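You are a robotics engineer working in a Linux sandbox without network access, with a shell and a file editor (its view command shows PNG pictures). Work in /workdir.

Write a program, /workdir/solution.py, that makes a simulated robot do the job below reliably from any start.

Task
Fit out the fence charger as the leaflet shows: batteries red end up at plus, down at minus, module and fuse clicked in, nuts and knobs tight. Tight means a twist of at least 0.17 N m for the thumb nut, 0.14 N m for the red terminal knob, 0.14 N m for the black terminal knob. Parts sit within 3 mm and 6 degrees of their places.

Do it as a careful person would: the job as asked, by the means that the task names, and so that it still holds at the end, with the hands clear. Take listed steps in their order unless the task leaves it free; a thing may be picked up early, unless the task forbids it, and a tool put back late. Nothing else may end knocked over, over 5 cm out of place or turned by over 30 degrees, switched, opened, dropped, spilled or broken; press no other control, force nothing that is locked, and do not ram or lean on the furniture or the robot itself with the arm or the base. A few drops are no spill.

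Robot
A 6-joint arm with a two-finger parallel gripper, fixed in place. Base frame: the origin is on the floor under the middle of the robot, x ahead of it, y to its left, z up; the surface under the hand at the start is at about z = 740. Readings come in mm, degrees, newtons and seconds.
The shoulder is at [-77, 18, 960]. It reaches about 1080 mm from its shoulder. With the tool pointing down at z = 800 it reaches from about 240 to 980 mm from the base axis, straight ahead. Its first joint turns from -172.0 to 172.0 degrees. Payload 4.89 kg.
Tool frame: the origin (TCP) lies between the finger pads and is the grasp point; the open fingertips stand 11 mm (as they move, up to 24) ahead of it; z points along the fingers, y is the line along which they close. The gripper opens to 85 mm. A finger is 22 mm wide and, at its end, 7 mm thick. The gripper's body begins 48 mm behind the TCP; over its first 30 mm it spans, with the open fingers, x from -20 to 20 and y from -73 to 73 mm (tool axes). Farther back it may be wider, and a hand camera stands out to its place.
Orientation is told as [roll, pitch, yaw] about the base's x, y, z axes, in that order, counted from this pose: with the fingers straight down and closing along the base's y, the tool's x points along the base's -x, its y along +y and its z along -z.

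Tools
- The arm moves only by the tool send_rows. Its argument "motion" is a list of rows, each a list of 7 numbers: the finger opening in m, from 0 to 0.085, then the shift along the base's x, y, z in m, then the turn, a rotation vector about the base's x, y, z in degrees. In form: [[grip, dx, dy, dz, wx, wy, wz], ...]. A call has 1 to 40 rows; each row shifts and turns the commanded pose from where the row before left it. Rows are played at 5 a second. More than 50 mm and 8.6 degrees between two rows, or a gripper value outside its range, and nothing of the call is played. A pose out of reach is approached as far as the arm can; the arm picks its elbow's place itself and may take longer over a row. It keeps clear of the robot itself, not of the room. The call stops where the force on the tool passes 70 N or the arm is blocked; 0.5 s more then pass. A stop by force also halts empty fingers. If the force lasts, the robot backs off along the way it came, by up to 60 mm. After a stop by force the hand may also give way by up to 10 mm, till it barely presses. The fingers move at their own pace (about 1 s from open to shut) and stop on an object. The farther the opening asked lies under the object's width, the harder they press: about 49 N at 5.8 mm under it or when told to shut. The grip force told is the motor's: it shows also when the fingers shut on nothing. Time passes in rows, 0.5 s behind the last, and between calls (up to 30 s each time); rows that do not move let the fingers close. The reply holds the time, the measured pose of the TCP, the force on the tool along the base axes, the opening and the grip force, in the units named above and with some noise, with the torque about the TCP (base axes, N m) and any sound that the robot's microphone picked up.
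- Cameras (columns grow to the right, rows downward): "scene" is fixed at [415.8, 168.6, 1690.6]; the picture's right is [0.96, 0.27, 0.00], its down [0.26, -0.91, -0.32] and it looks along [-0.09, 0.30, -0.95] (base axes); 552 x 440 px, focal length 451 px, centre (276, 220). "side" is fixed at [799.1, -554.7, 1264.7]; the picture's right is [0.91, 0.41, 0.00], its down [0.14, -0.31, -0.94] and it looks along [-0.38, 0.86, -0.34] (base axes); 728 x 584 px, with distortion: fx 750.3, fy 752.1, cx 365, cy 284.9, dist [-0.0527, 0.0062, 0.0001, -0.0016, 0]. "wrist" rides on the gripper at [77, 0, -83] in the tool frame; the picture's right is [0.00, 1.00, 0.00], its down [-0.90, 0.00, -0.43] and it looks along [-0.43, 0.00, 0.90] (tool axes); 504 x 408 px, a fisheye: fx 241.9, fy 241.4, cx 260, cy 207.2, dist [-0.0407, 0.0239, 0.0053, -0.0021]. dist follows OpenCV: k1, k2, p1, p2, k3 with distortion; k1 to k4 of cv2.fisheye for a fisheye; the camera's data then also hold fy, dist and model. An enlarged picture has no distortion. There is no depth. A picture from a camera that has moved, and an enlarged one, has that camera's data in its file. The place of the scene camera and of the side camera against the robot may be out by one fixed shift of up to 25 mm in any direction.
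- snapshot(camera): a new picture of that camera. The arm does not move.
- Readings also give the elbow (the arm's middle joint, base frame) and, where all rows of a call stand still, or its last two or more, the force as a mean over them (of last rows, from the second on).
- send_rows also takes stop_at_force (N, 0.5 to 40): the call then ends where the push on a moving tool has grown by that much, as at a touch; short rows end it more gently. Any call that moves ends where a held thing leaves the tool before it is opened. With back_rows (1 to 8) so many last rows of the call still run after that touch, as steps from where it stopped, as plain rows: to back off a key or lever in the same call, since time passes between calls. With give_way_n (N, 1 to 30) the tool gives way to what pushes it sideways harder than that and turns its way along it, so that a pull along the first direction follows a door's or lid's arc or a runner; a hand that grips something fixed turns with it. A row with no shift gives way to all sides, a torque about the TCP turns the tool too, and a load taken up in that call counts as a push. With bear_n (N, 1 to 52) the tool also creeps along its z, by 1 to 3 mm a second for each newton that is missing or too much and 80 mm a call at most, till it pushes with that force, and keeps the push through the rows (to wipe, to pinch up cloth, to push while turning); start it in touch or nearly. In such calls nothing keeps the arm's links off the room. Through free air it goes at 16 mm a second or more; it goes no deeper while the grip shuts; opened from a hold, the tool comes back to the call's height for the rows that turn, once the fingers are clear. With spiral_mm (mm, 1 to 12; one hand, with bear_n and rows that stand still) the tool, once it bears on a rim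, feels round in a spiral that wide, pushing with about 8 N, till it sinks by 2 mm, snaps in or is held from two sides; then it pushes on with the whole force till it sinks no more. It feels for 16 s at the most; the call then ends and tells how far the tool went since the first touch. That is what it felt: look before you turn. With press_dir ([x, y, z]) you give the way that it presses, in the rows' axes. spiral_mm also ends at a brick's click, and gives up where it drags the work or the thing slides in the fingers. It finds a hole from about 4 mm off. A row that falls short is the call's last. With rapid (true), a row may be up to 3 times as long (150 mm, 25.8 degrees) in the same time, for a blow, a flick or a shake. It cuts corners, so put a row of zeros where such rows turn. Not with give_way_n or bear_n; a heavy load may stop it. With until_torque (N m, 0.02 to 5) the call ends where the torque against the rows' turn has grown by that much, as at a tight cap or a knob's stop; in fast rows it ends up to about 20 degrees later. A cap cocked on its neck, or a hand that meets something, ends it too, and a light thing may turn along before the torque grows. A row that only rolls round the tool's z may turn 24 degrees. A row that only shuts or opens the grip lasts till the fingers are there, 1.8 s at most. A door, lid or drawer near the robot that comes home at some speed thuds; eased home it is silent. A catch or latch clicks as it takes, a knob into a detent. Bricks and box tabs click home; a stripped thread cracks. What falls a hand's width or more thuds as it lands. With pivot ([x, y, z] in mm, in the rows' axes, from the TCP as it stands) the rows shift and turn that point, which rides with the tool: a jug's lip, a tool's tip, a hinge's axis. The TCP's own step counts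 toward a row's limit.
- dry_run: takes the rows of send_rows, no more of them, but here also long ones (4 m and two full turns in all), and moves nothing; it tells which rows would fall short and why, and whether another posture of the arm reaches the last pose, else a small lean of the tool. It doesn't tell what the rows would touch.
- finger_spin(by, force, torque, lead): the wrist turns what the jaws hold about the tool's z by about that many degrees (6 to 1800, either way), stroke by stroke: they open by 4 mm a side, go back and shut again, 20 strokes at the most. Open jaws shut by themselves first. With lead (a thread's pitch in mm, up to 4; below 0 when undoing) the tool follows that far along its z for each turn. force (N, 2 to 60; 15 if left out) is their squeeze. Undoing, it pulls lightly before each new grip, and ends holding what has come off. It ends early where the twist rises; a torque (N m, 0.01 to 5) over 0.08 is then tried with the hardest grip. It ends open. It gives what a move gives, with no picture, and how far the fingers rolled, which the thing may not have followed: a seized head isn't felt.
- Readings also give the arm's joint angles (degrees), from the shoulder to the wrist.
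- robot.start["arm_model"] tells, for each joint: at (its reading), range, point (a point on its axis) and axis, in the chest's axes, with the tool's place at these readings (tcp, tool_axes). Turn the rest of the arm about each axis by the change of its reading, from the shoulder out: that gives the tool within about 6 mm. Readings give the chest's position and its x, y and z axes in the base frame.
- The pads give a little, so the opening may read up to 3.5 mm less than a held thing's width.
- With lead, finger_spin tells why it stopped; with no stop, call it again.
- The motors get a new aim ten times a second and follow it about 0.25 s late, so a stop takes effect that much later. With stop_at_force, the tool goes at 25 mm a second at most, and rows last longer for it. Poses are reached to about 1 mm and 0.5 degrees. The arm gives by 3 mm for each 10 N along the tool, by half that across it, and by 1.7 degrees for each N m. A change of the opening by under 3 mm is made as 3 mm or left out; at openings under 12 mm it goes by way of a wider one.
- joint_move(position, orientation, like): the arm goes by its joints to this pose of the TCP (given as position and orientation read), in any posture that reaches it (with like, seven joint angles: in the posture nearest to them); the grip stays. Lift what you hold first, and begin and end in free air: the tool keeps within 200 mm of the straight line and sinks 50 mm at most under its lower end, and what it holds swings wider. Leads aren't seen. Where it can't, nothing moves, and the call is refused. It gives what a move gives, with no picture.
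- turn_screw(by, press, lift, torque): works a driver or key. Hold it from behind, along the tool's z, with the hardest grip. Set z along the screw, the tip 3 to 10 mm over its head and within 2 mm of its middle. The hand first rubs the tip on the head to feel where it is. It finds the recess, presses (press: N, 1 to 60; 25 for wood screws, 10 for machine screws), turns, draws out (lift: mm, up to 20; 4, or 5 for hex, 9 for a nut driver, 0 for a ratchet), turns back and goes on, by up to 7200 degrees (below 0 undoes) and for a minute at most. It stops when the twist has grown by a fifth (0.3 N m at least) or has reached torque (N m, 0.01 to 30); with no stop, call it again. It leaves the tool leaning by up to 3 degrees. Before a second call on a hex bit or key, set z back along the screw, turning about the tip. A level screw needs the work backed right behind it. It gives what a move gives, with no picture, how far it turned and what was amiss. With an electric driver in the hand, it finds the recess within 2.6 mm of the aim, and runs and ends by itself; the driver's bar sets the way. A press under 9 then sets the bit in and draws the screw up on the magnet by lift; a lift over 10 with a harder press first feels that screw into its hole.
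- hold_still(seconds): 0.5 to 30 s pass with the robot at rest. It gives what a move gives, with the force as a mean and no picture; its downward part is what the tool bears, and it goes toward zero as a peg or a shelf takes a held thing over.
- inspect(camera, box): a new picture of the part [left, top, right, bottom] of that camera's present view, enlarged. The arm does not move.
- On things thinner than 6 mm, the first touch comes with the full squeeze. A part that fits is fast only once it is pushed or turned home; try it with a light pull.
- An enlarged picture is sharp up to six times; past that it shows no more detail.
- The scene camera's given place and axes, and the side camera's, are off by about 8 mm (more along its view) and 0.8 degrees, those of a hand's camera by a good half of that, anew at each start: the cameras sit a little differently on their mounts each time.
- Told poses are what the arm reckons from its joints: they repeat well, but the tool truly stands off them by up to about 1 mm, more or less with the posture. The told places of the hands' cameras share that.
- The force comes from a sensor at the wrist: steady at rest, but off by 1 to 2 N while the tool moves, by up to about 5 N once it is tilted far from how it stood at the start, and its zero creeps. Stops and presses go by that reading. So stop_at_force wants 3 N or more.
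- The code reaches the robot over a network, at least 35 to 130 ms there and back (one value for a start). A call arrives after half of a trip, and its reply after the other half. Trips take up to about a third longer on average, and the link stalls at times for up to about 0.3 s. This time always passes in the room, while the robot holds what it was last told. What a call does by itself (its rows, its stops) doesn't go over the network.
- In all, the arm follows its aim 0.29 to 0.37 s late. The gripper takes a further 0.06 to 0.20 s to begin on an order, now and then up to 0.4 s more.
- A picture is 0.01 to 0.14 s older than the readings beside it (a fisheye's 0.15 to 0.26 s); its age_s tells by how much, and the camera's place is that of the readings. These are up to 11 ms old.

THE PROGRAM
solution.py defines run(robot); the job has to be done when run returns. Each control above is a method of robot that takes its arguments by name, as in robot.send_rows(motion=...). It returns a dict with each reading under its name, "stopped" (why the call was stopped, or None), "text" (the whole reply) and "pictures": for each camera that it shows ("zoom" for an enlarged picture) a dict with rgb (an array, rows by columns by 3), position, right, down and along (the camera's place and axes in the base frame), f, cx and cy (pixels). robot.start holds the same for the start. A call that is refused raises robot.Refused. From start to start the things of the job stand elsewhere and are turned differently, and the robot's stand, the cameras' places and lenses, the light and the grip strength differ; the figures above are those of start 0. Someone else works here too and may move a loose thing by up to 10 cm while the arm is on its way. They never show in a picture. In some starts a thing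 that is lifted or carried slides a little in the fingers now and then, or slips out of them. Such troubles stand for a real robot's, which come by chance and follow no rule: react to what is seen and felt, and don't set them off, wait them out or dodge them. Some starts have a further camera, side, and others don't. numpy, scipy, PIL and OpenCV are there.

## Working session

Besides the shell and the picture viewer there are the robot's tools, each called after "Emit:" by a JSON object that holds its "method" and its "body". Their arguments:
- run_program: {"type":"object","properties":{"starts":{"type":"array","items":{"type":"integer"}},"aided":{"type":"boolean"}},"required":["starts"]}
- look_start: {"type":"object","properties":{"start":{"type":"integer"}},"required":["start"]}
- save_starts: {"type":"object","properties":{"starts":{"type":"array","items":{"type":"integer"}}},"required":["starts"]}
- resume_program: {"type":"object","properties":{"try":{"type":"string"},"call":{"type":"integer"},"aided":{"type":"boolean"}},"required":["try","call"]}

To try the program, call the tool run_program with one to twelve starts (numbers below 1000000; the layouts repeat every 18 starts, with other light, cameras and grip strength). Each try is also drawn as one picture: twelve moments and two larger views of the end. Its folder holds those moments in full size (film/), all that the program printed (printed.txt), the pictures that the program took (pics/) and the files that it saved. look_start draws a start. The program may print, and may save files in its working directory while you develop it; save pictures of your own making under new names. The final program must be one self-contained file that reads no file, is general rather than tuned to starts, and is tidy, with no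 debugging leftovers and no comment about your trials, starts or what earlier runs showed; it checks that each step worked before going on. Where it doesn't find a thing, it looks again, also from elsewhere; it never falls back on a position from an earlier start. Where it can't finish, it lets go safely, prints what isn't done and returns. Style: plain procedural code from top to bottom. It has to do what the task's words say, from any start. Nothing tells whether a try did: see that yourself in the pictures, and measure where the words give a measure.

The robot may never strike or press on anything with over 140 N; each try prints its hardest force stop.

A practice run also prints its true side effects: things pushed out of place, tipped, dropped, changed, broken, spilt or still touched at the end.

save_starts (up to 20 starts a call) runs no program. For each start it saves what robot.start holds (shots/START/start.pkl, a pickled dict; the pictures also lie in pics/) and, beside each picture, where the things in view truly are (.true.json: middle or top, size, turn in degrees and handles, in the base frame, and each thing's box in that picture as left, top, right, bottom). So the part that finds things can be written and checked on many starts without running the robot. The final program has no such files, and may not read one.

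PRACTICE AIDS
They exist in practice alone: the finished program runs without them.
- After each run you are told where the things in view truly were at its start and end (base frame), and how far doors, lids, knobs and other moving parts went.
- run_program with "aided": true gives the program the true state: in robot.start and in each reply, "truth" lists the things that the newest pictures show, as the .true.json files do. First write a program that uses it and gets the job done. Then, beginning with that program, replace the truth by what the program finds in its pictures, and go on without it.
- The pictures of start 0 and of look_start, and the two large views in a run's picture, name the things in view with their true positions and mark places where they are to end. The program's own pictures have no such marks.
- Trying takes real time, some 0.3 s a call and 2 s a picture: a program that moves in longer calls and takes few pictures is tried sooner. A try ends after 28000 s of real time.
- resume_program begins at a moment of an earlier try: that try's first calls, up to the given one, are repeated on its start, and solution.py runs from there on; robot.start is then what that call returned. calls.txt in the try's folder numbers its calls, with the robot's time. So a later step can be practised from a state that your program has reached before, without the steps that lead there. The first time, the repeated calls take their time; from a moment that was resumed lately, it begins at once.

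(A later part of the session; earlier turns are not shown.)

```bash
cd /workdir; python3 -c "
import pickle, json, numpy as np
from PIL import Image
ims=[]
for i in range(18):
    s=pickle.load(open(f'shots/{i}/start.pkl','rb'))
    t=json.load(open(f'shots/{i}/pics/000_scene.true.json'))
    print('==',i,s['position'],s['orientation'],s['joint angles'],s['chest position'],list(s['pictures']), [ (p['rgb'].shape, p['f'], p.get('model')) for p in s['pictures'].values()], s['pictures']['scene']['position'])
    for th in t['things']:
        print('   ',th['name'],th['centre'],th['size'],th['yaw'],th['tilt'],th['foot_top_z'], {k:v for k,v in th.items() if k not in ('name','centre','size','yaw','tilt','foot_top_z','box')} or '')
"
```

```text
== 0 [-7.2, 501.5, 1043.9] [0.0, 0.0, 0.0] [82.3, 1.2, 0.0, 103.4, 104.6, 90.0, 82.3] [-0.2, -0.0, 960.2] ['scene', 'wrist', 'side'] [((440, 552, 3), 451.1, None), ((408, 504, 3), 241.9, 'fisheye'), ((584, 728, 3), 750.3, 'radial')] [ 415.8  168.6 1690.6]
    fence charger case [393.0, 506.0, 785.0] [300.0, 124.0, 90.0] -46.0 0 [740.0, 830.0] 
    battery [114.0, 713.0, 762.0] [33.0, 33.0, 62.0] -45.0 90 [745.0, 780.0] 
    battery [153.0, 672.0, 762.0] [33.0, 33.0, 62.0] -45.0 90 [745.0, 780.0] 
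    battery [192.0, 633.0, 762.0] [33.0, 33.0, 62.0] -45.0 90 [745.0, 780.0] 
    battery [179.0, 778.0, 762.0] [33.0, 33.0, 62.0] -45.0 90 [745.0, 780.0] 
    battery [219.0, 738.0, 762.0] [33.0, 33.0, 62.0] -45.0 90 [745.0, 780.0] 
    battery [257.0, 698.0, 762.0] [33.0, 33.0, 62.0] -45.0 90 [745.0, 780.0] 
    battery cover [456.0, 234.0, 761.0] [172.0, 92.0, 43.0] 145.0 0 [740.0, 783.0] 
    thumb nut [149.0, 567.0, 747.0] [24.0, 24.0, 14.0] -100.0 0 [740.0, 754.0] 
    thumb nut [215.0, 529.0, 747.0] [24.0, 24.0, 14.0] -35.0 0 [740.0, 754.0] 
    red terminal knob [231.0, 434.0, 751.0] [25.0, 25.0, 22.0] 68.0 0 [740.0, 762.0] 
    black terminal knob [319.0, 424.0, 751.0] [25.0, 25.0, 22.0] 8.0 0 [740.0, 762.0] 
    pulse module [548.0, 535.0, 755.0] [44.0, 30.0, 48.0] 50.0 90 [740.0, 770.0] 
    blade fuse [523.0, 346.0, 762.0] [29.0, 9.0, 32.0] -45.0 0 [746.0, 778.0] 
== 1 [152.8, 484.2, 996.5] [0.1, 0.0, -0.1] [63.4, 1.4, 0.0, 110.5, 112.0, 90.0, 63.5] [-0.1, 0.0, 960.0] ['scene', 'wrist', 'side'] [((440, 552, 3), 509.4, None), ((408, 504, 3), 241.9, 'fisheye'), ((584, 728, 3), 743.0, 'radial')] [ 464.6  582.7 1795.8]
    fence charger case [282.0, 615.0, 785.0] [300.0, 124.0, 90.0] 122.0 0 [740.0, 830.0] 
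    battery [8.0, 819.0, 762.0] [33.0, 33.0, 62.0] -45.0 90 [745.0, 780.0] 
    battery [47.0, 778.0, 762.0] [33.0, 33.0, 62.0] -45.0 90 [745.0, 780.0] 
    battery [86.0, 739.0, 762.0] [33.0, 33.0, 62.0] -45.0 90 [745.0, 780.0] 
    battery [73.0, 884.0, 762.0] [33.0, 33.0, 62.0] -45.0 90 [745.0, 780.0] 
    battery [113.0, 844.0, 762.0] [33.0, 33.0, 62.0] -45.0 90 [745.0, 780.0] 
    battery [151.0, 804.0, 762.0] [33.0, 33.0, 62.0] -45.0 90 [745.0, 780.0] 
    battery cover [579.0, 353.0, 761.0] [172.0, 92.0, 43.0] -98.0 0 [740.0, 783.0] 
    thumb nut [151.0, 488.0, 747.0] [24.0, 24.0, 14.0] -83.0 0 [740.0, 754.0] 
    thumb nut [182.0, 451.0, 747.0] [24.0, 24.0, 14.0] -44.0 0 [740.0, 754.0] 
    red terminal knob [239.0, 457.0, 751.0] [25.0, 25.0, 22.0] 20.0 0 [740.0, 762.0] 
    black terminal knob [342.0, 404.0, 751.0] [25.0, 25.0, 22.0] -21.0 0 [740.0, 762.0] 
    pulse module [504.0, 562.0, 755.0] [44.0, 30.0, 48.0] -136.0 90 [740.0, 770.0] 
    blade fuse [422.0, 383.0, 744.0] [29.0, 9.0, 32.0] 56.0 90 [740.0, 749.0] 
== 2 [395.2, 253.2, 1019.6] [-0.1, 0.1, -0.2] [18.5, -10.3, 0.0, 117.5, 107.2, 90.1, 18.7] [0.0, -0.0, 959.9] ['scene', 'wrist', 'side'] [((440, 552, 3), 531.2, None), ((408, 504, 3), 241.9, 'fisheye'), ((584, 728, 3), 731.3, 'radial')] [  58.   243.9 1751.1]
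    fence charger case [325.0, 657.0, 785.0] [300.0, 124.0, 90.0] -49.0 0 [740.0, 830.0] 
    battery [79.0, 890.0, 762.0] [33.0, 33.0, 62.0] -45.0 90 [745.0, 780.0] 
    battery [117.0, 849.0, 762.0] [33.0, 33.0, 62.0] -45.0 90 [745.0, 780.0] 
    battery [157.0, 809.0, 762.0] [33.0, 33.0, 62.0] -45.0 90 [745.0, 780.0] 
    battery [144.0, 955.0, 762.0] [33.0, 33.0, 62.0] -45.0 90 [745.0, 780.0] 
    battery [184.0, 915.0, 762.0] [33.0, 33.0, 62.0] -45.0 90 [745.0, 780.0] 
    battery [222.0, 874.0, 762.0] [33.0, 33.0, 62.0] -45.0 90 [745.0, 780.0] 
    battery cover [570.0, 415.0, 761.0] [172.0, 92.0, 43.0] -120.0 0 [740.0, 783.0] 
    thumb nut [127.0, 691.0, 747.0] [24.0, 24.0, 14.0] -65.0 0 [740.0, 754.0] 
    thumb nut [215.0, 484.0, 747.0] [24.0, 24.0, 14.0] -95.0 0 [740.0, 754.0] 
    red terminal knob [214.0, 567.0, 751.0] [25.0, 25.0, 22.0] 139.0 0 [740.0, 762.0] 
    black terminal knob [304.0, 492.0, 751.0] [25.0, 25.0, 22.0] -48.0 0 [740.0, 762.0] 
    pulse module [530.0, 566.0, 770.0] [44.0, 30.0, 48.0] -45.0 0 [746.0, 794.0] 
    blade fuse [431.0, 482.0, 744.0] [29.0, 9.0, 32.0] -123.0 90 [740.0, 749.0] 
    tree spindle [739.0, 244.0, 854.0] [88.0, 88.0, 220.0] -45.0 0 [744.0, 964.0] 
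== 3 [116.9, 520.8, 1066.7] [0.0, 0.0, 0.0] [69.0, 2.9, 0.0, 98.2, 101.2, 90.0, 68.9] [0.0, -0.1, 960.1] ['scene', 'wrist', 'side'] [((440, 552, 3), 548.6, None), ((408, 504, 3), 241.9, 'fisheye'), ((584, 728, 3), 736.3, 'radial')] [ 128.6  456.1 1790.1]
    fence charger case [397.0, 645.0, 785.0] [300.0, 124.0, 90.0] -39.0 0 [740.0, 830.0] 
    battery [79.0, 819.0, 762.0] [33.0, 33.0, 62.0] -45.0 90 [745.0, 780.0] 
    battery [117.0, 778.0, 762.0] [33.0, 33.0, 62.0] -45.0 90 [745.0, 780.0] 
    battery [157.0, 739.0, 762.0] [33.0, 33.0, 62.0] -45.0 90 [745.0, 780.0] 
    battery [144.0, 884.0, 762.0] [33.0, 33.0, 62.0] -45.0 90 [745.0, 780.0] 
    battery [184.0, 844.0, 762.0] [33.0, 33.0, 62.0] -45.0 90 [745.0, 780.0] 
    battery [222.0, 804.0, 762.0] [33.0, 33.0, 62.0] -45.0 90 [745.0, 780.0] 
    battery cover [632.0, 340.0, 761.0] [172.0, 92.0, 43.0] -14.0 0 [740.0, 783.0] 
    thumb nut [217.0, 653.0, 747.0] [24.0, 24.0, 14.0] 94.0 0 [740.0, 754.0] 
    thumb nut [256.0, 609.0, 747.0] [24.0, 24.0, 14.0] -117.0 0 [740.0, 754.0] 
    red terminal knob [261.0, 537.0, 751.0] [25.0, 25.0, 22.0] -159.0 0 [740.0, 762.0] 
    black terminal knob [393.0, 471.0, 751.0] [25.0, 25.0, 22.0] 37.0 0 [740.0, 762.0] 
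    pulse module [530.0, 495.0, 770.0] [44.0, 30.0, 48.0] -45.0 0 [746.0, 794.0] 
    blade fuse [395.0, 386.0, 744.0] [29.0, 9.0, 32.0] -169.0 90 [740.0, 749.0] 
== 4 [-180.5, 537.8, 1060.2] [-0.1, 0.1, 0.0] [100.9, 12.0, 0.0, 88.7, 100.7, 89.9, 100.9] [-0.2, -0.1, 959.9] ['scene', 'wrist', 'side'] [((440, 552, 3), 593.9, None), ((408, 504, 3), 241.9, 'fisheye'), ((584, 728, 3), 750.3, 'radial')] [  56.7  509.9 1792.5]
    fence charger case [326.0, 634.0, 785.0] [300.0, 124.0, 90.0] -41.0 0 [740.0, 830.0] 
    battery [44.0, 784.0, 762.0] [33.0, 33.0, 62.0] -45.0 90 [745.0, 780.0] 
    battery [82.0, 743.0, 762.0] [33.0, 33.0, 62.0] -45.0 90 [745.0, 780.0] 
    battery [122.0, 703.0, 762.0] [33.0, 33.0, 62.0] -45.0 90 [745.0, 780.0] 
    battery [109.0, 849.0, 762.0] [33.0, 33.0, 62.0] -45.0 90 [745.0, 780.0] 
    battery [148.0, 809.0, 762.0] [33.0, 33.0, 62.0] -45.0 90 [745.0, 780.0] 
    battery [187.0, 768.0, 762.0] [33.0, 33.0, 62.0] -45.0 90 [745.0, 780.0] 
    battery cover [470.0, 230.0, 761.0] [172.0, 92.0, 43.0] 46.0 0 [740.0, 783.0] 
    thumb nut [148.0, 617.0, 747.0] [24.0, 24.0, 14.0] 18.0 0 [740.0, 754.0] 
    thumb nut [235.0, 539.0, 747.0] [24.0, 24.0, 14.0] -70.0 0 [740.0, 754.0] 
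    red terminal knob [279.0, 457.0, 751.0] [25.0, 25.0, 22.0] -74.0 0 [740.0, 762.0] 
    black terminal knob [241.0, 405.0, 751.0] [25.0, 25.0, 22.0] -32.0 0 [740.0, 762.0] 
    pulse module [560.0, 500.0, 755.0] [44.0, 30.0, 48.0] 38.0 90 [740.0, 770.0] 
    blade fuse [453.0, 417.0, 762.0] [29.0, 9.0, 32.0] -45.0 0 [746.0, 778.0] 
== 5 [448.8, 212.7, 1079.9] [0.0, 0.0, 0.0] [11.1, -8.8, 0.0, 107.3, 98.5, 90.0, 11.1] [0.0, 0.1, 960.1] ['scene', 'wrist', 'side'] [((440, 552, 3), 604.4, None), ((408, 504, 3), 241.9, 'fisheye'), ((584, 728, 3), 647.9, 'radial')] [ 785.7  260.4 2143.4]
    fence charger case [588.0, 258.0, 785.0] [300.0, 124.0, 90.0] 108.0 0 [740.0, 830.0] 
    battery [535.0, 573.0, 762.0] [33.0, 33.0, 62.0] -90.0 90 [745.0, 780.0] 
    battery [533.0, 517.0, 762.0] [33.0, 33.0, 62.0] -90.0 90 [745.0, 780.0] 
    battery [533.0, 461.0, 762.0] [33.0, 33.0, 62.0] -90.0 90 [745.0, 780.0] 
    battery [627.0, 573.0, 762.0] [33.0, 33.0, 62.0] -90.0 90 [745.0, 780.0] 
    battery [627.0, 517.0, 762.0] [33.0, 33.0, 62.0] -90.0 90 [745.0, 780.0] 
    battery [625.0, 461.0, 762.0] [33.0, 33.0, 62.0] -90.0 90 [745.0, 780.0] 
    battery cover [455.0, -177.0, 761.0] [172.0, 92.0, 43.0] -46.0 0 [740.0, 783.0] 
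    thumb nut [449.0, 327.0, 747.0] [24.0, 24.0, 14.0] -140.0 0 [740.0, 754.0] 
    thumb nut [398.0, 304.0, 747.0] [24.0, 24.0, 14.0] 91.0 0 [740.0, 754.0] 
    red terminal knob [392.0, 212.0, 751.0] [25.0, 25.0, 22.0] 24.0 0 [740.0, 762.0] 
    black terminal knob [453.0, 23.0, 751.0] [25.0, 25.0, 22.0] 129.0 0 [740.0, 762.0] 
    pulse module [671.0, -57.0, 755.0] [44.0, 30.0, 48.0] 180.0 90 [740.0, 770.0] 
    blade fuse [556.0, -42.0, 744.0] [29.0, 9.0, 32.0] -66.0 90 [740.0, 749.0] 
== 6 [318.3, 292.3, 1040.0] [0.0, 0.0, 0.0] [28.5, -15.8, 0.0, 118.6, 102.8, 90.0, 28.5] [-0.1, -0.1, 960.0] ['scene', 'wrist', 'side'] [((440, 552, 3), 552.9, None), ((408, 504, 3), 241.9, 'fisheye'), ((584, 728, 3), 688.9, 'radial')] [ 282.2  229.3 1800.5]
    fence charger case [613.0, 201.0, 785.0] [300.0, 124.0, 90.0] -82.0 0 [740.0, 830.0] 
    battery [535.0, 523.0, 762.0] [33.0, 33.0, 62.0] -90.0 90 [745.0, 780.0] 
    battery [533.0, 467.0, 762.0] [33.0, 33.0, 62.0] -90.0 90 [745.0, 780.0] 
    battery [533.0, 411.0, 762.0] [33.0, 33.0, 62.0] -90.0 90 [745.0, 780.0] 
    battery [627.0, 523.0, 762.0] [33.0, 33.0, 62.0] -90.0 90 [745.0, 780.0] 
    battery [627.0, 467.0, 762.0] [33.0, 33.0, 62.0] -90.0 90 [745.0, 780.0] 
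    battery [625.0, 411.0, 762.0] [33.0, 33.0, 62.0] -90.0 90 [745.0, 780.0] 
    battery cover [549.0, -232.0, 761.0] [172.0, 92.0, 43.0] -160.0 0 [740.0, 783.0] 
    thumb nut [320.0, 186.0, 747.0] [24.0, 24.0, 14.0] -55.0 0 [740.0, 754.0] 
    thumb nut [439.0, 256.0, 747.0] [24.0, 24.0, 14.0] 129.0 0 [740.0, 754.0] 
    red terminal knob [471.0, 53.0, 751.0] [25.0, 25.0, 22.0] 94.0 0 [740.0, 762.0] 
    black terminal knob [446.0, 134.0, 751.0] [25.0, 25.0, 22.0] -72.0 0 [740.0, 762.0] 
    pulse module [696.0, 8.0, 755.0] [44.0, 30.0, 48.0] -69.0 90 [740.0, 770.0] 
    blade fuse [491.0, -5.0, 744.0] [29.0, 9.0, 32.0] -50.0 90 [740.0, 749.0] 
== 7 [61.9, 579.0, 1085.4] [0.0, 0.0, 0.0] [76.5, 10.1, 0.0, 87.4, 97.5, 90.0, 76.5] [0.1, 0.1, 960.0] ['scene', 'wrist', 'side'] [((440, 552, 3), 538.5, None), ((408, 504, 3), 241.9, 'fisheye'), ((584, 728, 3), 750.3, 'radial')] [ 184.6  439.1 1781.6]
    fence charger case [394.0, 712.0, 785.0] [300.0, 124.0, 90.0] -46.0 0 [740.0, 830.0] 
    battery [114.0, 854.0, 762.0] [33.0, 33.0, 62.0] -45.0 90 [745.0, 780.0] 
    battery [153.0, 814.0, 762.0] [33.0, 33.0, 62.0] -45.0 90 [745.0, 780.0] 
    battery [192.0, 774.0, 762.0] [33.0, 33.0, 62.0] -45.0 90 [745.0, 780.0] 
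    battery [179.0, 919.0, 762.0] [33.0, 33.0, 62.0] -45.0 90 [745.0, 780.0] 
    battery [219.0, 880.0, 762.0] [33.0, 33.0, 62.0] -45.0 90 [745.0, 780.0] 
    battery [257.0, 839.0, 762.0] [33.0, 33.0, 62.0] -45.0 90 [745.0, 780.0] 
    battery cover [583.0, 291.0, 761.0] [172.0, 92.0, 43.0] 127.0 0 [740.0, 783.0] 
    thumb nut [279.0, 614.0, 747.0] [24.0, 24.0, 14.0] 122.0 0 [740.0, 754.0] 
    thumb nut [223.0, 659.0, 747.0] [24.0, 24.0, 14.0] 115.0 0 [740.0, 754.0] 
    red terminal knob [349.0, 527.0, 751.0] [25.0, 25.0, 22.0] 179.0 0 [740.0, 762.0] 
    black terminal knob [400.0, 431.0, 751.0] [25.0, 25.0, 22.0] -96.0 0 [740.0, 762.0] 
    pulse module [663.0, 624.0, 755.0] [44.0, 30.0, 48.0] 21.0 90 [740.0, 770.0] 
    blade fuse [577.0, 445.0, 744.0] [29.0, 9.0, 32.0] 139.0 90 [740.0, 749.0] 
== 8 [162.0, 409.9, 1069.5] [0.0, 0.0, 0.0] [57.5, -11.7, 0.0, 111.2, 99.5, 90.0, 57.5] [0.1, 0.1, 960.1] ['scene', 'wrist', 'side'] [((440, 552, 3), 449.4, None), ((408, 504, 3), 241.9, 'fisheye'), ((584, 728, 3), 750.3, 'radial')] [ 408.1  179.9 1738.3]
    fence charger case [286.0, 640.0, 785.0] [300.0, 124.0, 90.0] 136.0 0 [740.0, 830.0] 
    battery [8.0, 819.0, 762.0] [33.0, 33.0, 62.0] -45.0 90 [745.0, 780.0] 
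    battery [47.0, 778.0, 762.0] [33.0, 33.0, 62.0] -45.0 90 [745.0, 780.0] 
    battery [86.0, 739.0, 762.0] [33.0, 33.0, 62.0] -45.0 90 [745.0, 780.0] 
    battery [73.0, 884.0, 762.0] [33.0, 33.0, 62.0] -45.0 90 [745.0, 780.0] 
    battery [113.0, 844.0, 762.0] [33.0, 33.0, 62.0] -45.0 90 [745.0, 780.0] 
    battery [151.0, 804.0, 762.0] [33.0, 33.0, 62.0] -45.0 90 [745.0, 780.0] 
    battery cover [539.0, 318.0, 761.0] [172.0, 92.0, 43.0] -69.0 0 [740.0, 783.0] 
    thumb nut [91.0, 510.0, 747.0] [24.0, 24.0, 14.0] -5.0 0 [740.0, 754.0] 
    thumb nut [251.0, 536.0, 747.0] [24.0, 24.0, 14.0] -171.0 0 [740.0, 754.0] 
    red terminal knob [329.0, 447.0, 751.0] [25.0, 25.0, 22.0] 44.0 0 [740.0, 762.0] 
    black terminal knob [106.0, 439.0, 751.0] [25.0, 25.0, 22.0] -22.0 0 [740.0, 762.0] 
    pulse module [460.0, 495.0, 770.0] [44.0, 30.0, 48.0] -45.0 0 [746.0, 794.0] 
    blade fuse [359.0, 329.0, 744.0] [29.0, 9.0, 32.0] -33.0 90 [740.0, 749.0] 
== 9 [465.4, 320.7, 1071.5] [0.0, 0.0, 0.0] [23.3, 1.9, 0.0, 98.6, 100.4, 90.0, 23.3] [0.1, -0.1, 960.0] ['scene', 'wrist', 'side'] [((440, 552, 3), 561.1, None), ((408, 504, 3), 241.9, 'fisheye'), ((584, 728, 3), 642.2, 'radial')] [ 179.4  584.1 1775.3]
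    fence charger case [513.0, 612.0, 785.0] [300.0, 124.0, 90.0] -41.0 0 [740.0, 830.0] 
    battery [220.0, 819.0, 762.0] [33.0, 33.0, 62.0] -45.0 90 [745.0, 780.0] 
    battery [259.0, 778.0, 762.0] [33.0, 33.0, 62.0] -45.0 90 [745.0, 780.0] 
    battery [298.0, 739.0, 762.0] [33.0, 33.0, 62.0] -45.0 90 [745.0, 780.0] 
    battery [285.0, 884.0, 762.0] [33.0, 33.0, 62.0] -45.0 90 [745.0, 780.0] 
    battery [325.0, 844.0, 762.0] [33.0, 33.0, 62.0] -45.0 90 [745.0, 780.0] 
    battery [363.0, 804.0, 762.0] [33.0, 33.0, 62.0] -45.0 90 [745.0, 780.0] 
    battery cover [748.0, 306.0, 761.0] [172.0, 92.0, 43.0] 157.0 0 [740.0, 783.0] 
    thumb nut [467.0, 510.0, 747.0] [24.0, 24.0, 14.0] -50.0 0 [740.0, 754.0] 
    thumb nut [315.0, 550.0, 747.0] [24.0, 24.0, 14.0] 21.0 0 [740.0, 754.0] 
    red terminal knob [447.0, 420.0, 751.0] [25.0, 25.0, 22.0] -111.0 0 [740.0, 762.0] 
    black terminal knob [487.0, 456.0, 751.0] [25.0, 25.0, 22.0] -86.0 0 [740.0, 762.0] 
    pulse module [674.0, 614.0, 755.0] [44.0, 30.0, 48.0] -146.0 90 [740.0, 770.0] 
    blade fuse [789.0, 540.0, 744.0] [29.0, 9.0, 32.0] -56.0 90 [740.0, 749.0] 
== 10 [-171.1, 466.4, 1012.6] [0.0, 0.0, 0.0] [101.5, 4.4, 0.0, 104.8, 109.2, 90.0, 101.5] [-0.1, -0.1, 960.2] ['scene', 'wrist', 'side'] [((440, 552, 3), 571.1, None), ((408, 504, 3), 241.9, 'fisheye'), ((584, 728, 3), 686.6, 'radial')] [ 208.8  205.1 1807.7]
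    fence charger case [312.0, 578.0, 785.0] [300.0, 124.0, 90.0] 135.0 0 [740.0, 830.0] 
    battery [43.0, 784.0, 762.0] [33.0, 33.0, 62.0] -45.0 90 [745.0, 780.0] 
    battery [82.0, 743.0, 762.0] [33.0, 33.0, 62.0] -45.0 90 [745.0, 780.0] 
    battery [121.0, 703.0, 762.0] [33.0, 33.0, 62.0] -45.0 90 [745.0, 780.0] 
    battery [108.0, 849.0, 762.0] [33.0, 33.0, 62.0] -45.0 90 [745.0, 780.0] 
    battery [148.0, 809.0, 762.0] [33.0, 33.0, 62.0] -45.0 90 [745.0, 780.0] 
    battery [187.0, 768.0, 762.0] [33.0, 33.0, 62.0] -45.0 90 [745.0, 780.0] 
    battery cover [612.0, 301.0, 761.0] [172.0, 92.0, 43.0] 144.0 0 [740.0, 783.0] 
    thumb nut [44.0, 560.0, 747.0] [24.0, 24.0, 14.0] 57.0 0 [740.0, 754.0] 
    thumb nut [166.0, 585.0, 747.0] [24.0, 24.0, 14.0] -48.0 0 [740.0, 754.0] 
    red terminal knob [317.0, 422.0, 751.0] [25.0, 25.0, 22.0] -55.0 0 [740.0, 762.0] 
    black terminal knob [282.0, 360.0, 751.0] [25.0, 25.0, 22.0] 14.0 0 [740.0, 762.0] 
    pulse module [495.0, 460.0, 770.0] [44.0, 30.0, 48.0] -45.0 0 [746.0, 794.0] 
    blade fuse [410.0, 337.0, 744.0] [29.0, 9.0, 32.0] -35.0 90 [740.0, 749.0] 
== 11 [401.6, 472.2, 1033.5] [0.0, 0.0, -0.1] [40.8, 12.0, 0.0, 92.8, 104.8, 90.0, 40.9] [0.1, -0.0, 960.1] ['scene', 'wrist', 'side'] [((440, 552, 3), 516.8, None), ((408, 504, 3), 241.9, 'fisheye'), ((584, 728, 3), 750.3, 'radial')] [ 492.4  680.6 1749.7]
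    fence charger case [419.0, 622.0, 785.0] [300.0, 124.0, 90.0] -33.0 0 [740.0, 830.0] 
    battery [114.0, 784.0, 762.0] [33.0, 33.0, 62.0] -45.0 90 [745.0, 780.0] 
    battery [153.0, 743.0, 762.0] [33.0, 33.0, 62.0] -45.0 90 [745.0, 780.0] 
    battery [192.0, 703.0, 762.0] [33.0, 33.0, 62.0] -45.0 90 [745.0, 780.0] 
    battery [179.0, 849.0, 762.0] [33.0, 33.0, 62.0] -45.0 90 [745.0, 780.0] 
    battery [219.0, 809.0, 762.0] [33.0, 33.0, 62.0] -45.0 90 [745.0, 780.0] 
    battery [257.0, 768.0, 762.0] [33.0, 33.0, 62.0] -45.0 90 [745.0, 780.0] 
    battery cover [479.0, 245.0, 761.0] [172.0, 92.0, 43.0] -175.0 0 [740.0, 783.0] 
    thumb nut [324.0, 526.0, 747.0] [24.0, 24.0, 14.0] -44.0 0 [740.0, 754.0] 
    thumb nut [264.0, 455.0, 747.0] [24.0, 24.0, 14.0] -2.0 0 [740.0, 754.0] 
    red terminal knob [274.0, 364.0, 751.0] [25.0, 25.0, 22.0] 140.0 0 [740.0, 762.0] 
    black terminal knob [388.0, 453.0, 751.0] [25.0, 25.0, 22.0] 177.0 0 [740.0, 762.0] 
    pulse module [638.0, 331.0, 755.0] [44.0, 30.0, 48.0] -100.0 90 [740.0, 770.0] 
    blade fuse [523.0, 417.0, 762.0] [29.0, 9.0, 32.0] -45.0 0 [746.0, 778.0] 
    leaflet [634.0, 716.0, 873.0] [420.0, 193.0, 265.0] -42.0 0 [740.0, 1005.0] 
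== 12 [295.1, 351.6, 1026.8] [0.0, 0.0, 0.0] [37.7, -10.2, 0.0, 116.4, 106.2, 90.0, 37.7] [-0.1, -0.0, 959.9] ['scene', 'wrist', 'side'] [((440, 552, 3), 499.8, None), ((408, 504, 3), 241.9, 'fisheye'), ((584, 728, 3), 675.0, 'radial')] [  87.7  452.8 1778.6]
    fence charger case [360.0, 633.0, 785.0] [300.0, 124.0, 90.0] 118.0 0 [740.0, 830.0] 
    battery [79.0, 819.0, 762.0] [33.0, 33.0, 62.0] -45.0 90 [745.0, 780.0] 
    battery [117.0, 778.0, 762.0] [33.0, 33.0, 62.0] -45.0 90 [745.0, 780.0] 
    battery [157.0, 739.0, 762.0] [33.0, 33.0, 62.0] -45.0 90 [745.0, 780.0] 
    battery [144.0, 884.0, 762.0] [33.0, 33.0, 62.0] -45.0 90 [745.0, 780.0] 
    battery [184.0, 844.0, 762.0] [33.0, 33.0, 62.0] -45.0 90 [745.0, 780.0] 
    battery [222.0, 804.0, 762.0] [33.0, 33.0, 62.0] -45.0 90 [745.0, 780.0] 
    battery cover [546.0, 311.0, 761.0] [172.0, 92.0, 43.0] -109.0 0 [740.0, 783.0] 
    thumb nut [165.0, 515.0, 747.0] [24.0, 24.0, 14.0] 12.0 0 [740.0, 754.0] 
    thumb nut [209.0, 538.0, 747.0] [24.0, 24.0, 14.0] -116.0 0 [740.0, 754.0] 
    red terminal knob [320.0, 474.0, 751.0] [25.0, 25.0, 22.0] -11.0 0 [740.0, 762.0] 
    black terminal knob [224.0, 388.0, 751.0] [25.0, 25.0, 22.0] 140.0 0 [740.0, 762.0] 
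    pulse module [530.0, 495.0, 770.0] [44.0, 30.0, 48.0] -45.0 0 [746.0, 794.0] 
    blade fuse [300.0, 388.0, 744.0] [29.0, 9.0, 32.0] -58.0 90 [740.0, 749.0] 
== 13 [29.6, 559.5, 1088.3] [0.0, 0.1, 0.0] [79.2, 7.5, 0.0, 90.0, 97.4, 89.9, 79.3] [0.1, -0.1, 960.0] ['scene', 'wrist', 'side'] [((440, 552, 3), 548.4, None), ((408, 504, 3), 241.9, 'fisheye'), ((584, 728, 3), 692.2, 'radial')] [ 111.7  535.  1760.8]
    fence charger case [478.0, 648.0, 785.0] [300.0, 124.0, 90.0] -52.0 0 [740.0, 830.0] 
    battery [149.0, 819.0, 762.0] [33.0, 33.0, 62.0] -45.0 90 [745.0, 780.0] 
    battery [188.0, 778.0, 762.0] [33.0, 33.0, 62.0] -45.0 90 [745.0, 780.0] 
    battery [228.0, 739.0, 762.0] [33.0, 33.0, 62.0] -45.0 90 [745.0, 780.0] 
    battery [214.0, 884.0, 762.0] [33.0, 33.0, 62.0] -45.0 90 [745.0, 780.0] 
    battery [254.0, 844.0, 762.0] [33.0, 33.0, 62.0] -45.0 90 [745.0, 780.0] 
    battery [293.0, 804.0, 762.0] [33.0, 33.0, 62.0] -45.0 90 [745.0, 780.0] 
    battery cover [723.0, 307.0, 761.0] [172.0, 92.0, 43.0] -123.0 0 [740.0, 783.0] 
    thumb nut [232.0, 502.0, 747.0] [24.0, 24.0, 14.0] -36.0 0 [740.0, 754.0] 
    thumb nut [414.0, 488.0, 747.0] [24.0, 24.0, 14.0] -39.0 0 [740.0, 754.0] 
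    red terminal knob [324.0, 505.0, 751.0] [25.0, 25.0, 22.0] 42.0 0 [740.0, 762.0] 
    black terminal knob [463.0, 416.0, 751.0] [25.0, 25.0, 22.0] -122.0 0 [740.0, 762.0] 
    pulse module [627.0, 369.0, 755.0] [44.0, 30.0, 48.0] -32.0 90 [740.0, 770.0] 
    blade fuse [399.0, 378.0, 744.0] [29.0, 9.0, 32.0] -111.0 90 [740.0, 749.0] 
== 14 [63.0, 455.6, 1040.5] [0.1, 0.0, 0.0] [72.5, -5.9, 0.0, 110.7, 104.9, 90.0, 72.5] [-0.0, 0.1, 960.1] ['scene', 'wrist', 'side'] [((440, 552, 3), 557.8, None), ((408, 504, 3), 241.9, 'fisheye'), ((584, 728, 3), 695.4, 'radial')] [ 276.3  373.3 1777.1]
    fence charger case [336.0, 711.0, 785.0] [300.0, 124.0, 90.0] -38.0 0 [740.0, 830.0] 
    battery [79.0, 890.0, 762.0] [33.0, 33.0, 62.0] -45.0 90 [745.0, 780.0] 
    battery [117.0, 849.0, 762.0] [33.0, 33.0, 62.0] -45.0 90 [745.0, 780.0] 
    battery [157.0, 809.0, 762.0] [33.0, 33.0, 62.0] -45.0 90 [745.0, 780.0] 
    battery [144.0, 955.0, 762.0] [33.0, 33.0, 62.0] -45.0 90 [745.0, 780.0] 
    battery [183.0, 915.0, 762.0] [33.0, 33.0, 62.0] -45.0 90 [745.0, 780.0] 
    battery [222.0, 874.0, 762.0] [33.0, 33.0, 62.0] -45.0 90 [745.0, 780.0] 
    battery cover [708.0, 533.0, 761.0] [172.0, 92.0, 43.0] 74.0 0 [740.0, 783.0] 
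    thumb nut [147.0, 577.0, 747.0] [24.0, 24.0, 14.0] -135.0 0 [740.0, 754.0] 
    thumb nut [199.0, 567.0, 747.0] [24.0, 24.0, 14.0] 113.0 0 [740.0, 754.0] 
    red terminal knob [239.0, 501.0, 751.0] [25.0, 25.0, 22.0] 78.0 0 [740.0, 762.0] 
    black terminal knob [296.0, 528.0, 751.0] [25.0, 25.0, 22.0] 79.0 0 [740.0, 762.0] 
    pulse module [530.0, 566.0, 770.0] [44.0, 30.0, 48.0] -45.0 0 [746.0, 794.0] 
    blade fuse [348.0, 397.0, 744.0] [29.0, 9.0, 32.0] 12.0 90 [740.0, 749.0] 
== 15 [-27.3, 444.6, 1082.9] [-0.1, 0.0, 0.0] [83.9, -7.4, 0.0, 105.7, 98.2, 90.0, 83.9] [-0.0, -0.2, 960.1] ['scene', 'wrist', 'side'] [((440, 552, 3), 490.7, None), ((408, 504, 3), 241.9, 'fisheye'), ((584, 728, 3), 688.6, 'radial')] [  39.3  530.8 1778.2]
    fence charger case [334.0, 616.0, 785.0] [300.0, 124.0, 90.0] -34.0 0 [740.0, 830.0] 
    battery [44.0, 784.0, 762.0] [33.0, 33.0, 62.0] -45.0 90 [745.0, 780.0] 
    battery [82.0, 743.0, 762.0] [33.0, 33.0, 62.0] -45.0 90 [745.0, 780.0] 
    battery [122.0, 703.0, 762.0] [33.0, 33.0, 62.0] -45.0 90 [745.0, 780.0] 
    battery [109.0, 849.0, 762.0] [33.0, 33.0, 62.0] -45.0 90 [745.0, 780.0] 
    battery [148.0, 809.0, 762.0] [33.0, 33.0, 62.0] -45.0 90 [745.0, 780.0] 
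    battery [187.0, 768.0, 762.0] [33.0, 33.0, 62.0] -45.0 90 [745.0, 780.0] 
    battery cover [621.0, 339.0, 761.0] [172.0, 92.0, 43.0] -177.0 0 [740.0, 783.0] 
    thumb nut [146.0, 624.0, 747.0] [24.0, 24.0, 14.0] -43.0 0 [740.0, 754.0] 
    thumb nut [227.0, 493.0, 747.0] [24.0, 24.0, 14.0] 58.0 0 [740.0, 754.0] 
    red terminal knob [320.0, 445.0, 751.0] [25.0, 25.0, 22.0] -134.0 0 [740.0, 762.0] 
    black terminal knob [303.0, 393.0, 751.0] [25.0, 25.0, 22.0] 159.0 0 [740.0, 762.0] 
    pulse module [517.0, 404.0, 755.0] [44.0, 30.0, 48.0] -140.0 90 [740.0, 770.0] 
    blade fuse [441.0, 333.0, 744.0] [29.0, 9.0, 32.0] -3.0 90 [740.0, 749.0] 
== 16 [62.4, 623.7, 1045.3] [0.0, 0.0, 0.0] [77.4, 17.1, 0.0, 84.5, 101.7, 90.0, 77.4] [-0.1, -0.1, 959.9] ['scene', 'wrist', 'side'] [((440, 552, 3), 604.4, None), ((408, 504, 3), 241.9, 'fisheye'), ((584, 728, 3), 640.1, 'radial')] [ 326.4  310.7 1796.3]
    fence charger case [459.0, 636.0, 785.0] [300.0, 124.0, 90.0] -37.0 0 [740.0, 830.0] 
    battery [150.0, 819.0, 762.0] [33.0, 33.0, 62.0] -45.0 90 [745.0, 780.0] 
    battery [188.0, 778.0, 762.0] [33.0, 33.0, 62.0] -45.0 90 [745.0, 780.0] 
    battery [228.0, 739.0, 762.0] [33.0, 33.0, 62.0] -45.0 90 [745.0, 780.0] 
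    battery [215.0, 884.0, 762.0] [33.0, 33.0, 62.0] -45.0 90 [745.0, 780.0] 
    battery [254.0, 844.0, 762.0] [33.0, 33.0, 62.0] -45.0 90 [745.0, 780.0] 
    battery [293.0, 804.0, 762.0] [33.0, 33.0, 62.0] -45.0 90 [745.0, 780.0] 
    battery cover [625.0, 258.0, 761.0] [172.0, 92.0, 43.0] 121.0 0 [740.0, 783.0] 
    thumb nut [161.0, 590.0, 747.0] [24.0, 24.0, 14.0] -21.0 0 [740.0, 754.0] 
    thumb nut [358.0, 540.0, 747.0] [24.0, 24.0, 14.0] -72.0 0 [740.0, 754.0] 
    red terminal knob [425.0, 507.0, 751.0] [25.0, 25.0, 22.0] -142.0 0 [740.0, 762.0] 
    black terminal knob [324.0, 444.0, 751.0] [25.0, 25.0, 22.0] 92.0 0 [740.0, 762.0] 
    pulse module [601.0, 495.0, 770.0] [44.0, 30.0, 48.0] -45.0 0 [746.0, 794.0] 
    blade fuse [559.0, 452.0, 762.0] [29.0, 9.0, 32.0] -45.0 0 [746.0, 778.0] 
== 17 [552.0, -97.1, 1093.8] [0.0, 0.0, 0.0] [-26.7, -0.8, 0.0, 98.0, 97.2, 90.0, -26.7] [-0.0, -0.0, 959.9] ['scene', 'wrist', 'side'] [((440, 552, 3), 505.5, None), ((408, 504, 3), 241.9, 'fisheye'), ((584, 728, 3), 716.2, 'radial')] [ 375.1  385.  1744.5]
    fence charger case [628.0, 121.0, 785.0] [300.0, 124.0, 90.0] -89.0 0 [740.0, 830.0] 
    battery [535.0, 473.0, 762.0] [33.0, 33.0, 62.0] -90.0 90 [745.0, 780.0] 
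    battery [533.0, 417.0, 762.0] [33.0, 33.0, 62.0] -90.0 90 [745.0, 780.0] 
    battery [533.0, 361.0, 762.0] [33.0, 33.0, 62.0] -90.0 90 [745.0, 780.0] 
    battery [627.0, 473.0, 762.0] [33.0, 33.0, 62.0] -90.0 90 [745.0, 780.0] 
    battery [627.0, 417.0, 762.0] [33.0, 33.0, 62.0] -90.0 90 [745.0, 780.0] 
    battery [625.0, 361.0, 762.0] [33.0, 33.0, 62.0] -90.0 90 [745.0, 780.0] 
    battery cover [695.0, -210.0, 761.0] [172.0, 92.0, 43.0] 15.0 0 [740.0, 783.0] 
    thumb nut [477.0, 312.0, 747.0] [24.0, 24.0, 14.0] -88.0 0 [740.0, 754.0] 
    thumb nut [404.0, 212.0, 747.0] [24.0, 24.0, 14.0] -164.0 0 [740.0, 754.0] 
    red terminal knob [403.0, 145.0, 751.0] [25.0, 25.0, 22.0] -73.0 0 [740.0, 762.0] 
    black terminal knob [502.0, 92.0, 751.0] [25.0, 25.0, 22.0] 22.0 0 [740.0, 762.0] 
    pulse module [625.0, -75.0, 770.0] [44.0, 30.0, 48.0] -90.0 0 [746.0, 794.0] 
    blade fuse [565.0, -75.0, 762.0] [29.0, 9.0, 32.0] -90.0 0 [746.0, 778.0] 
    pillar [690.0, -415.0, 834.0] [18.0, 18.0, 177.0] -90.0 0 [745.0, 922.0] 
```

```bash
cd /workdir; mkdir -p v; python3 -c "
import pickle, json, numpy as np
from PIL import Image
for g in range(3):
  M=Image.new('RGB',(3*640,2*520))
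  for k in range(6):
    i=g*6+k
    s=pickle.load(open(f'shots/{i}/start.pkl','rb'))
    im=Image.fromarray(s['pictures']['scene']['rgb'])
    im.thumbnail((640,520))
    M.paste(im,((k%3)*640,(k//3)*520))
  M.save(f'v/scene{g}.png')
"
```

```text
(no output)
```

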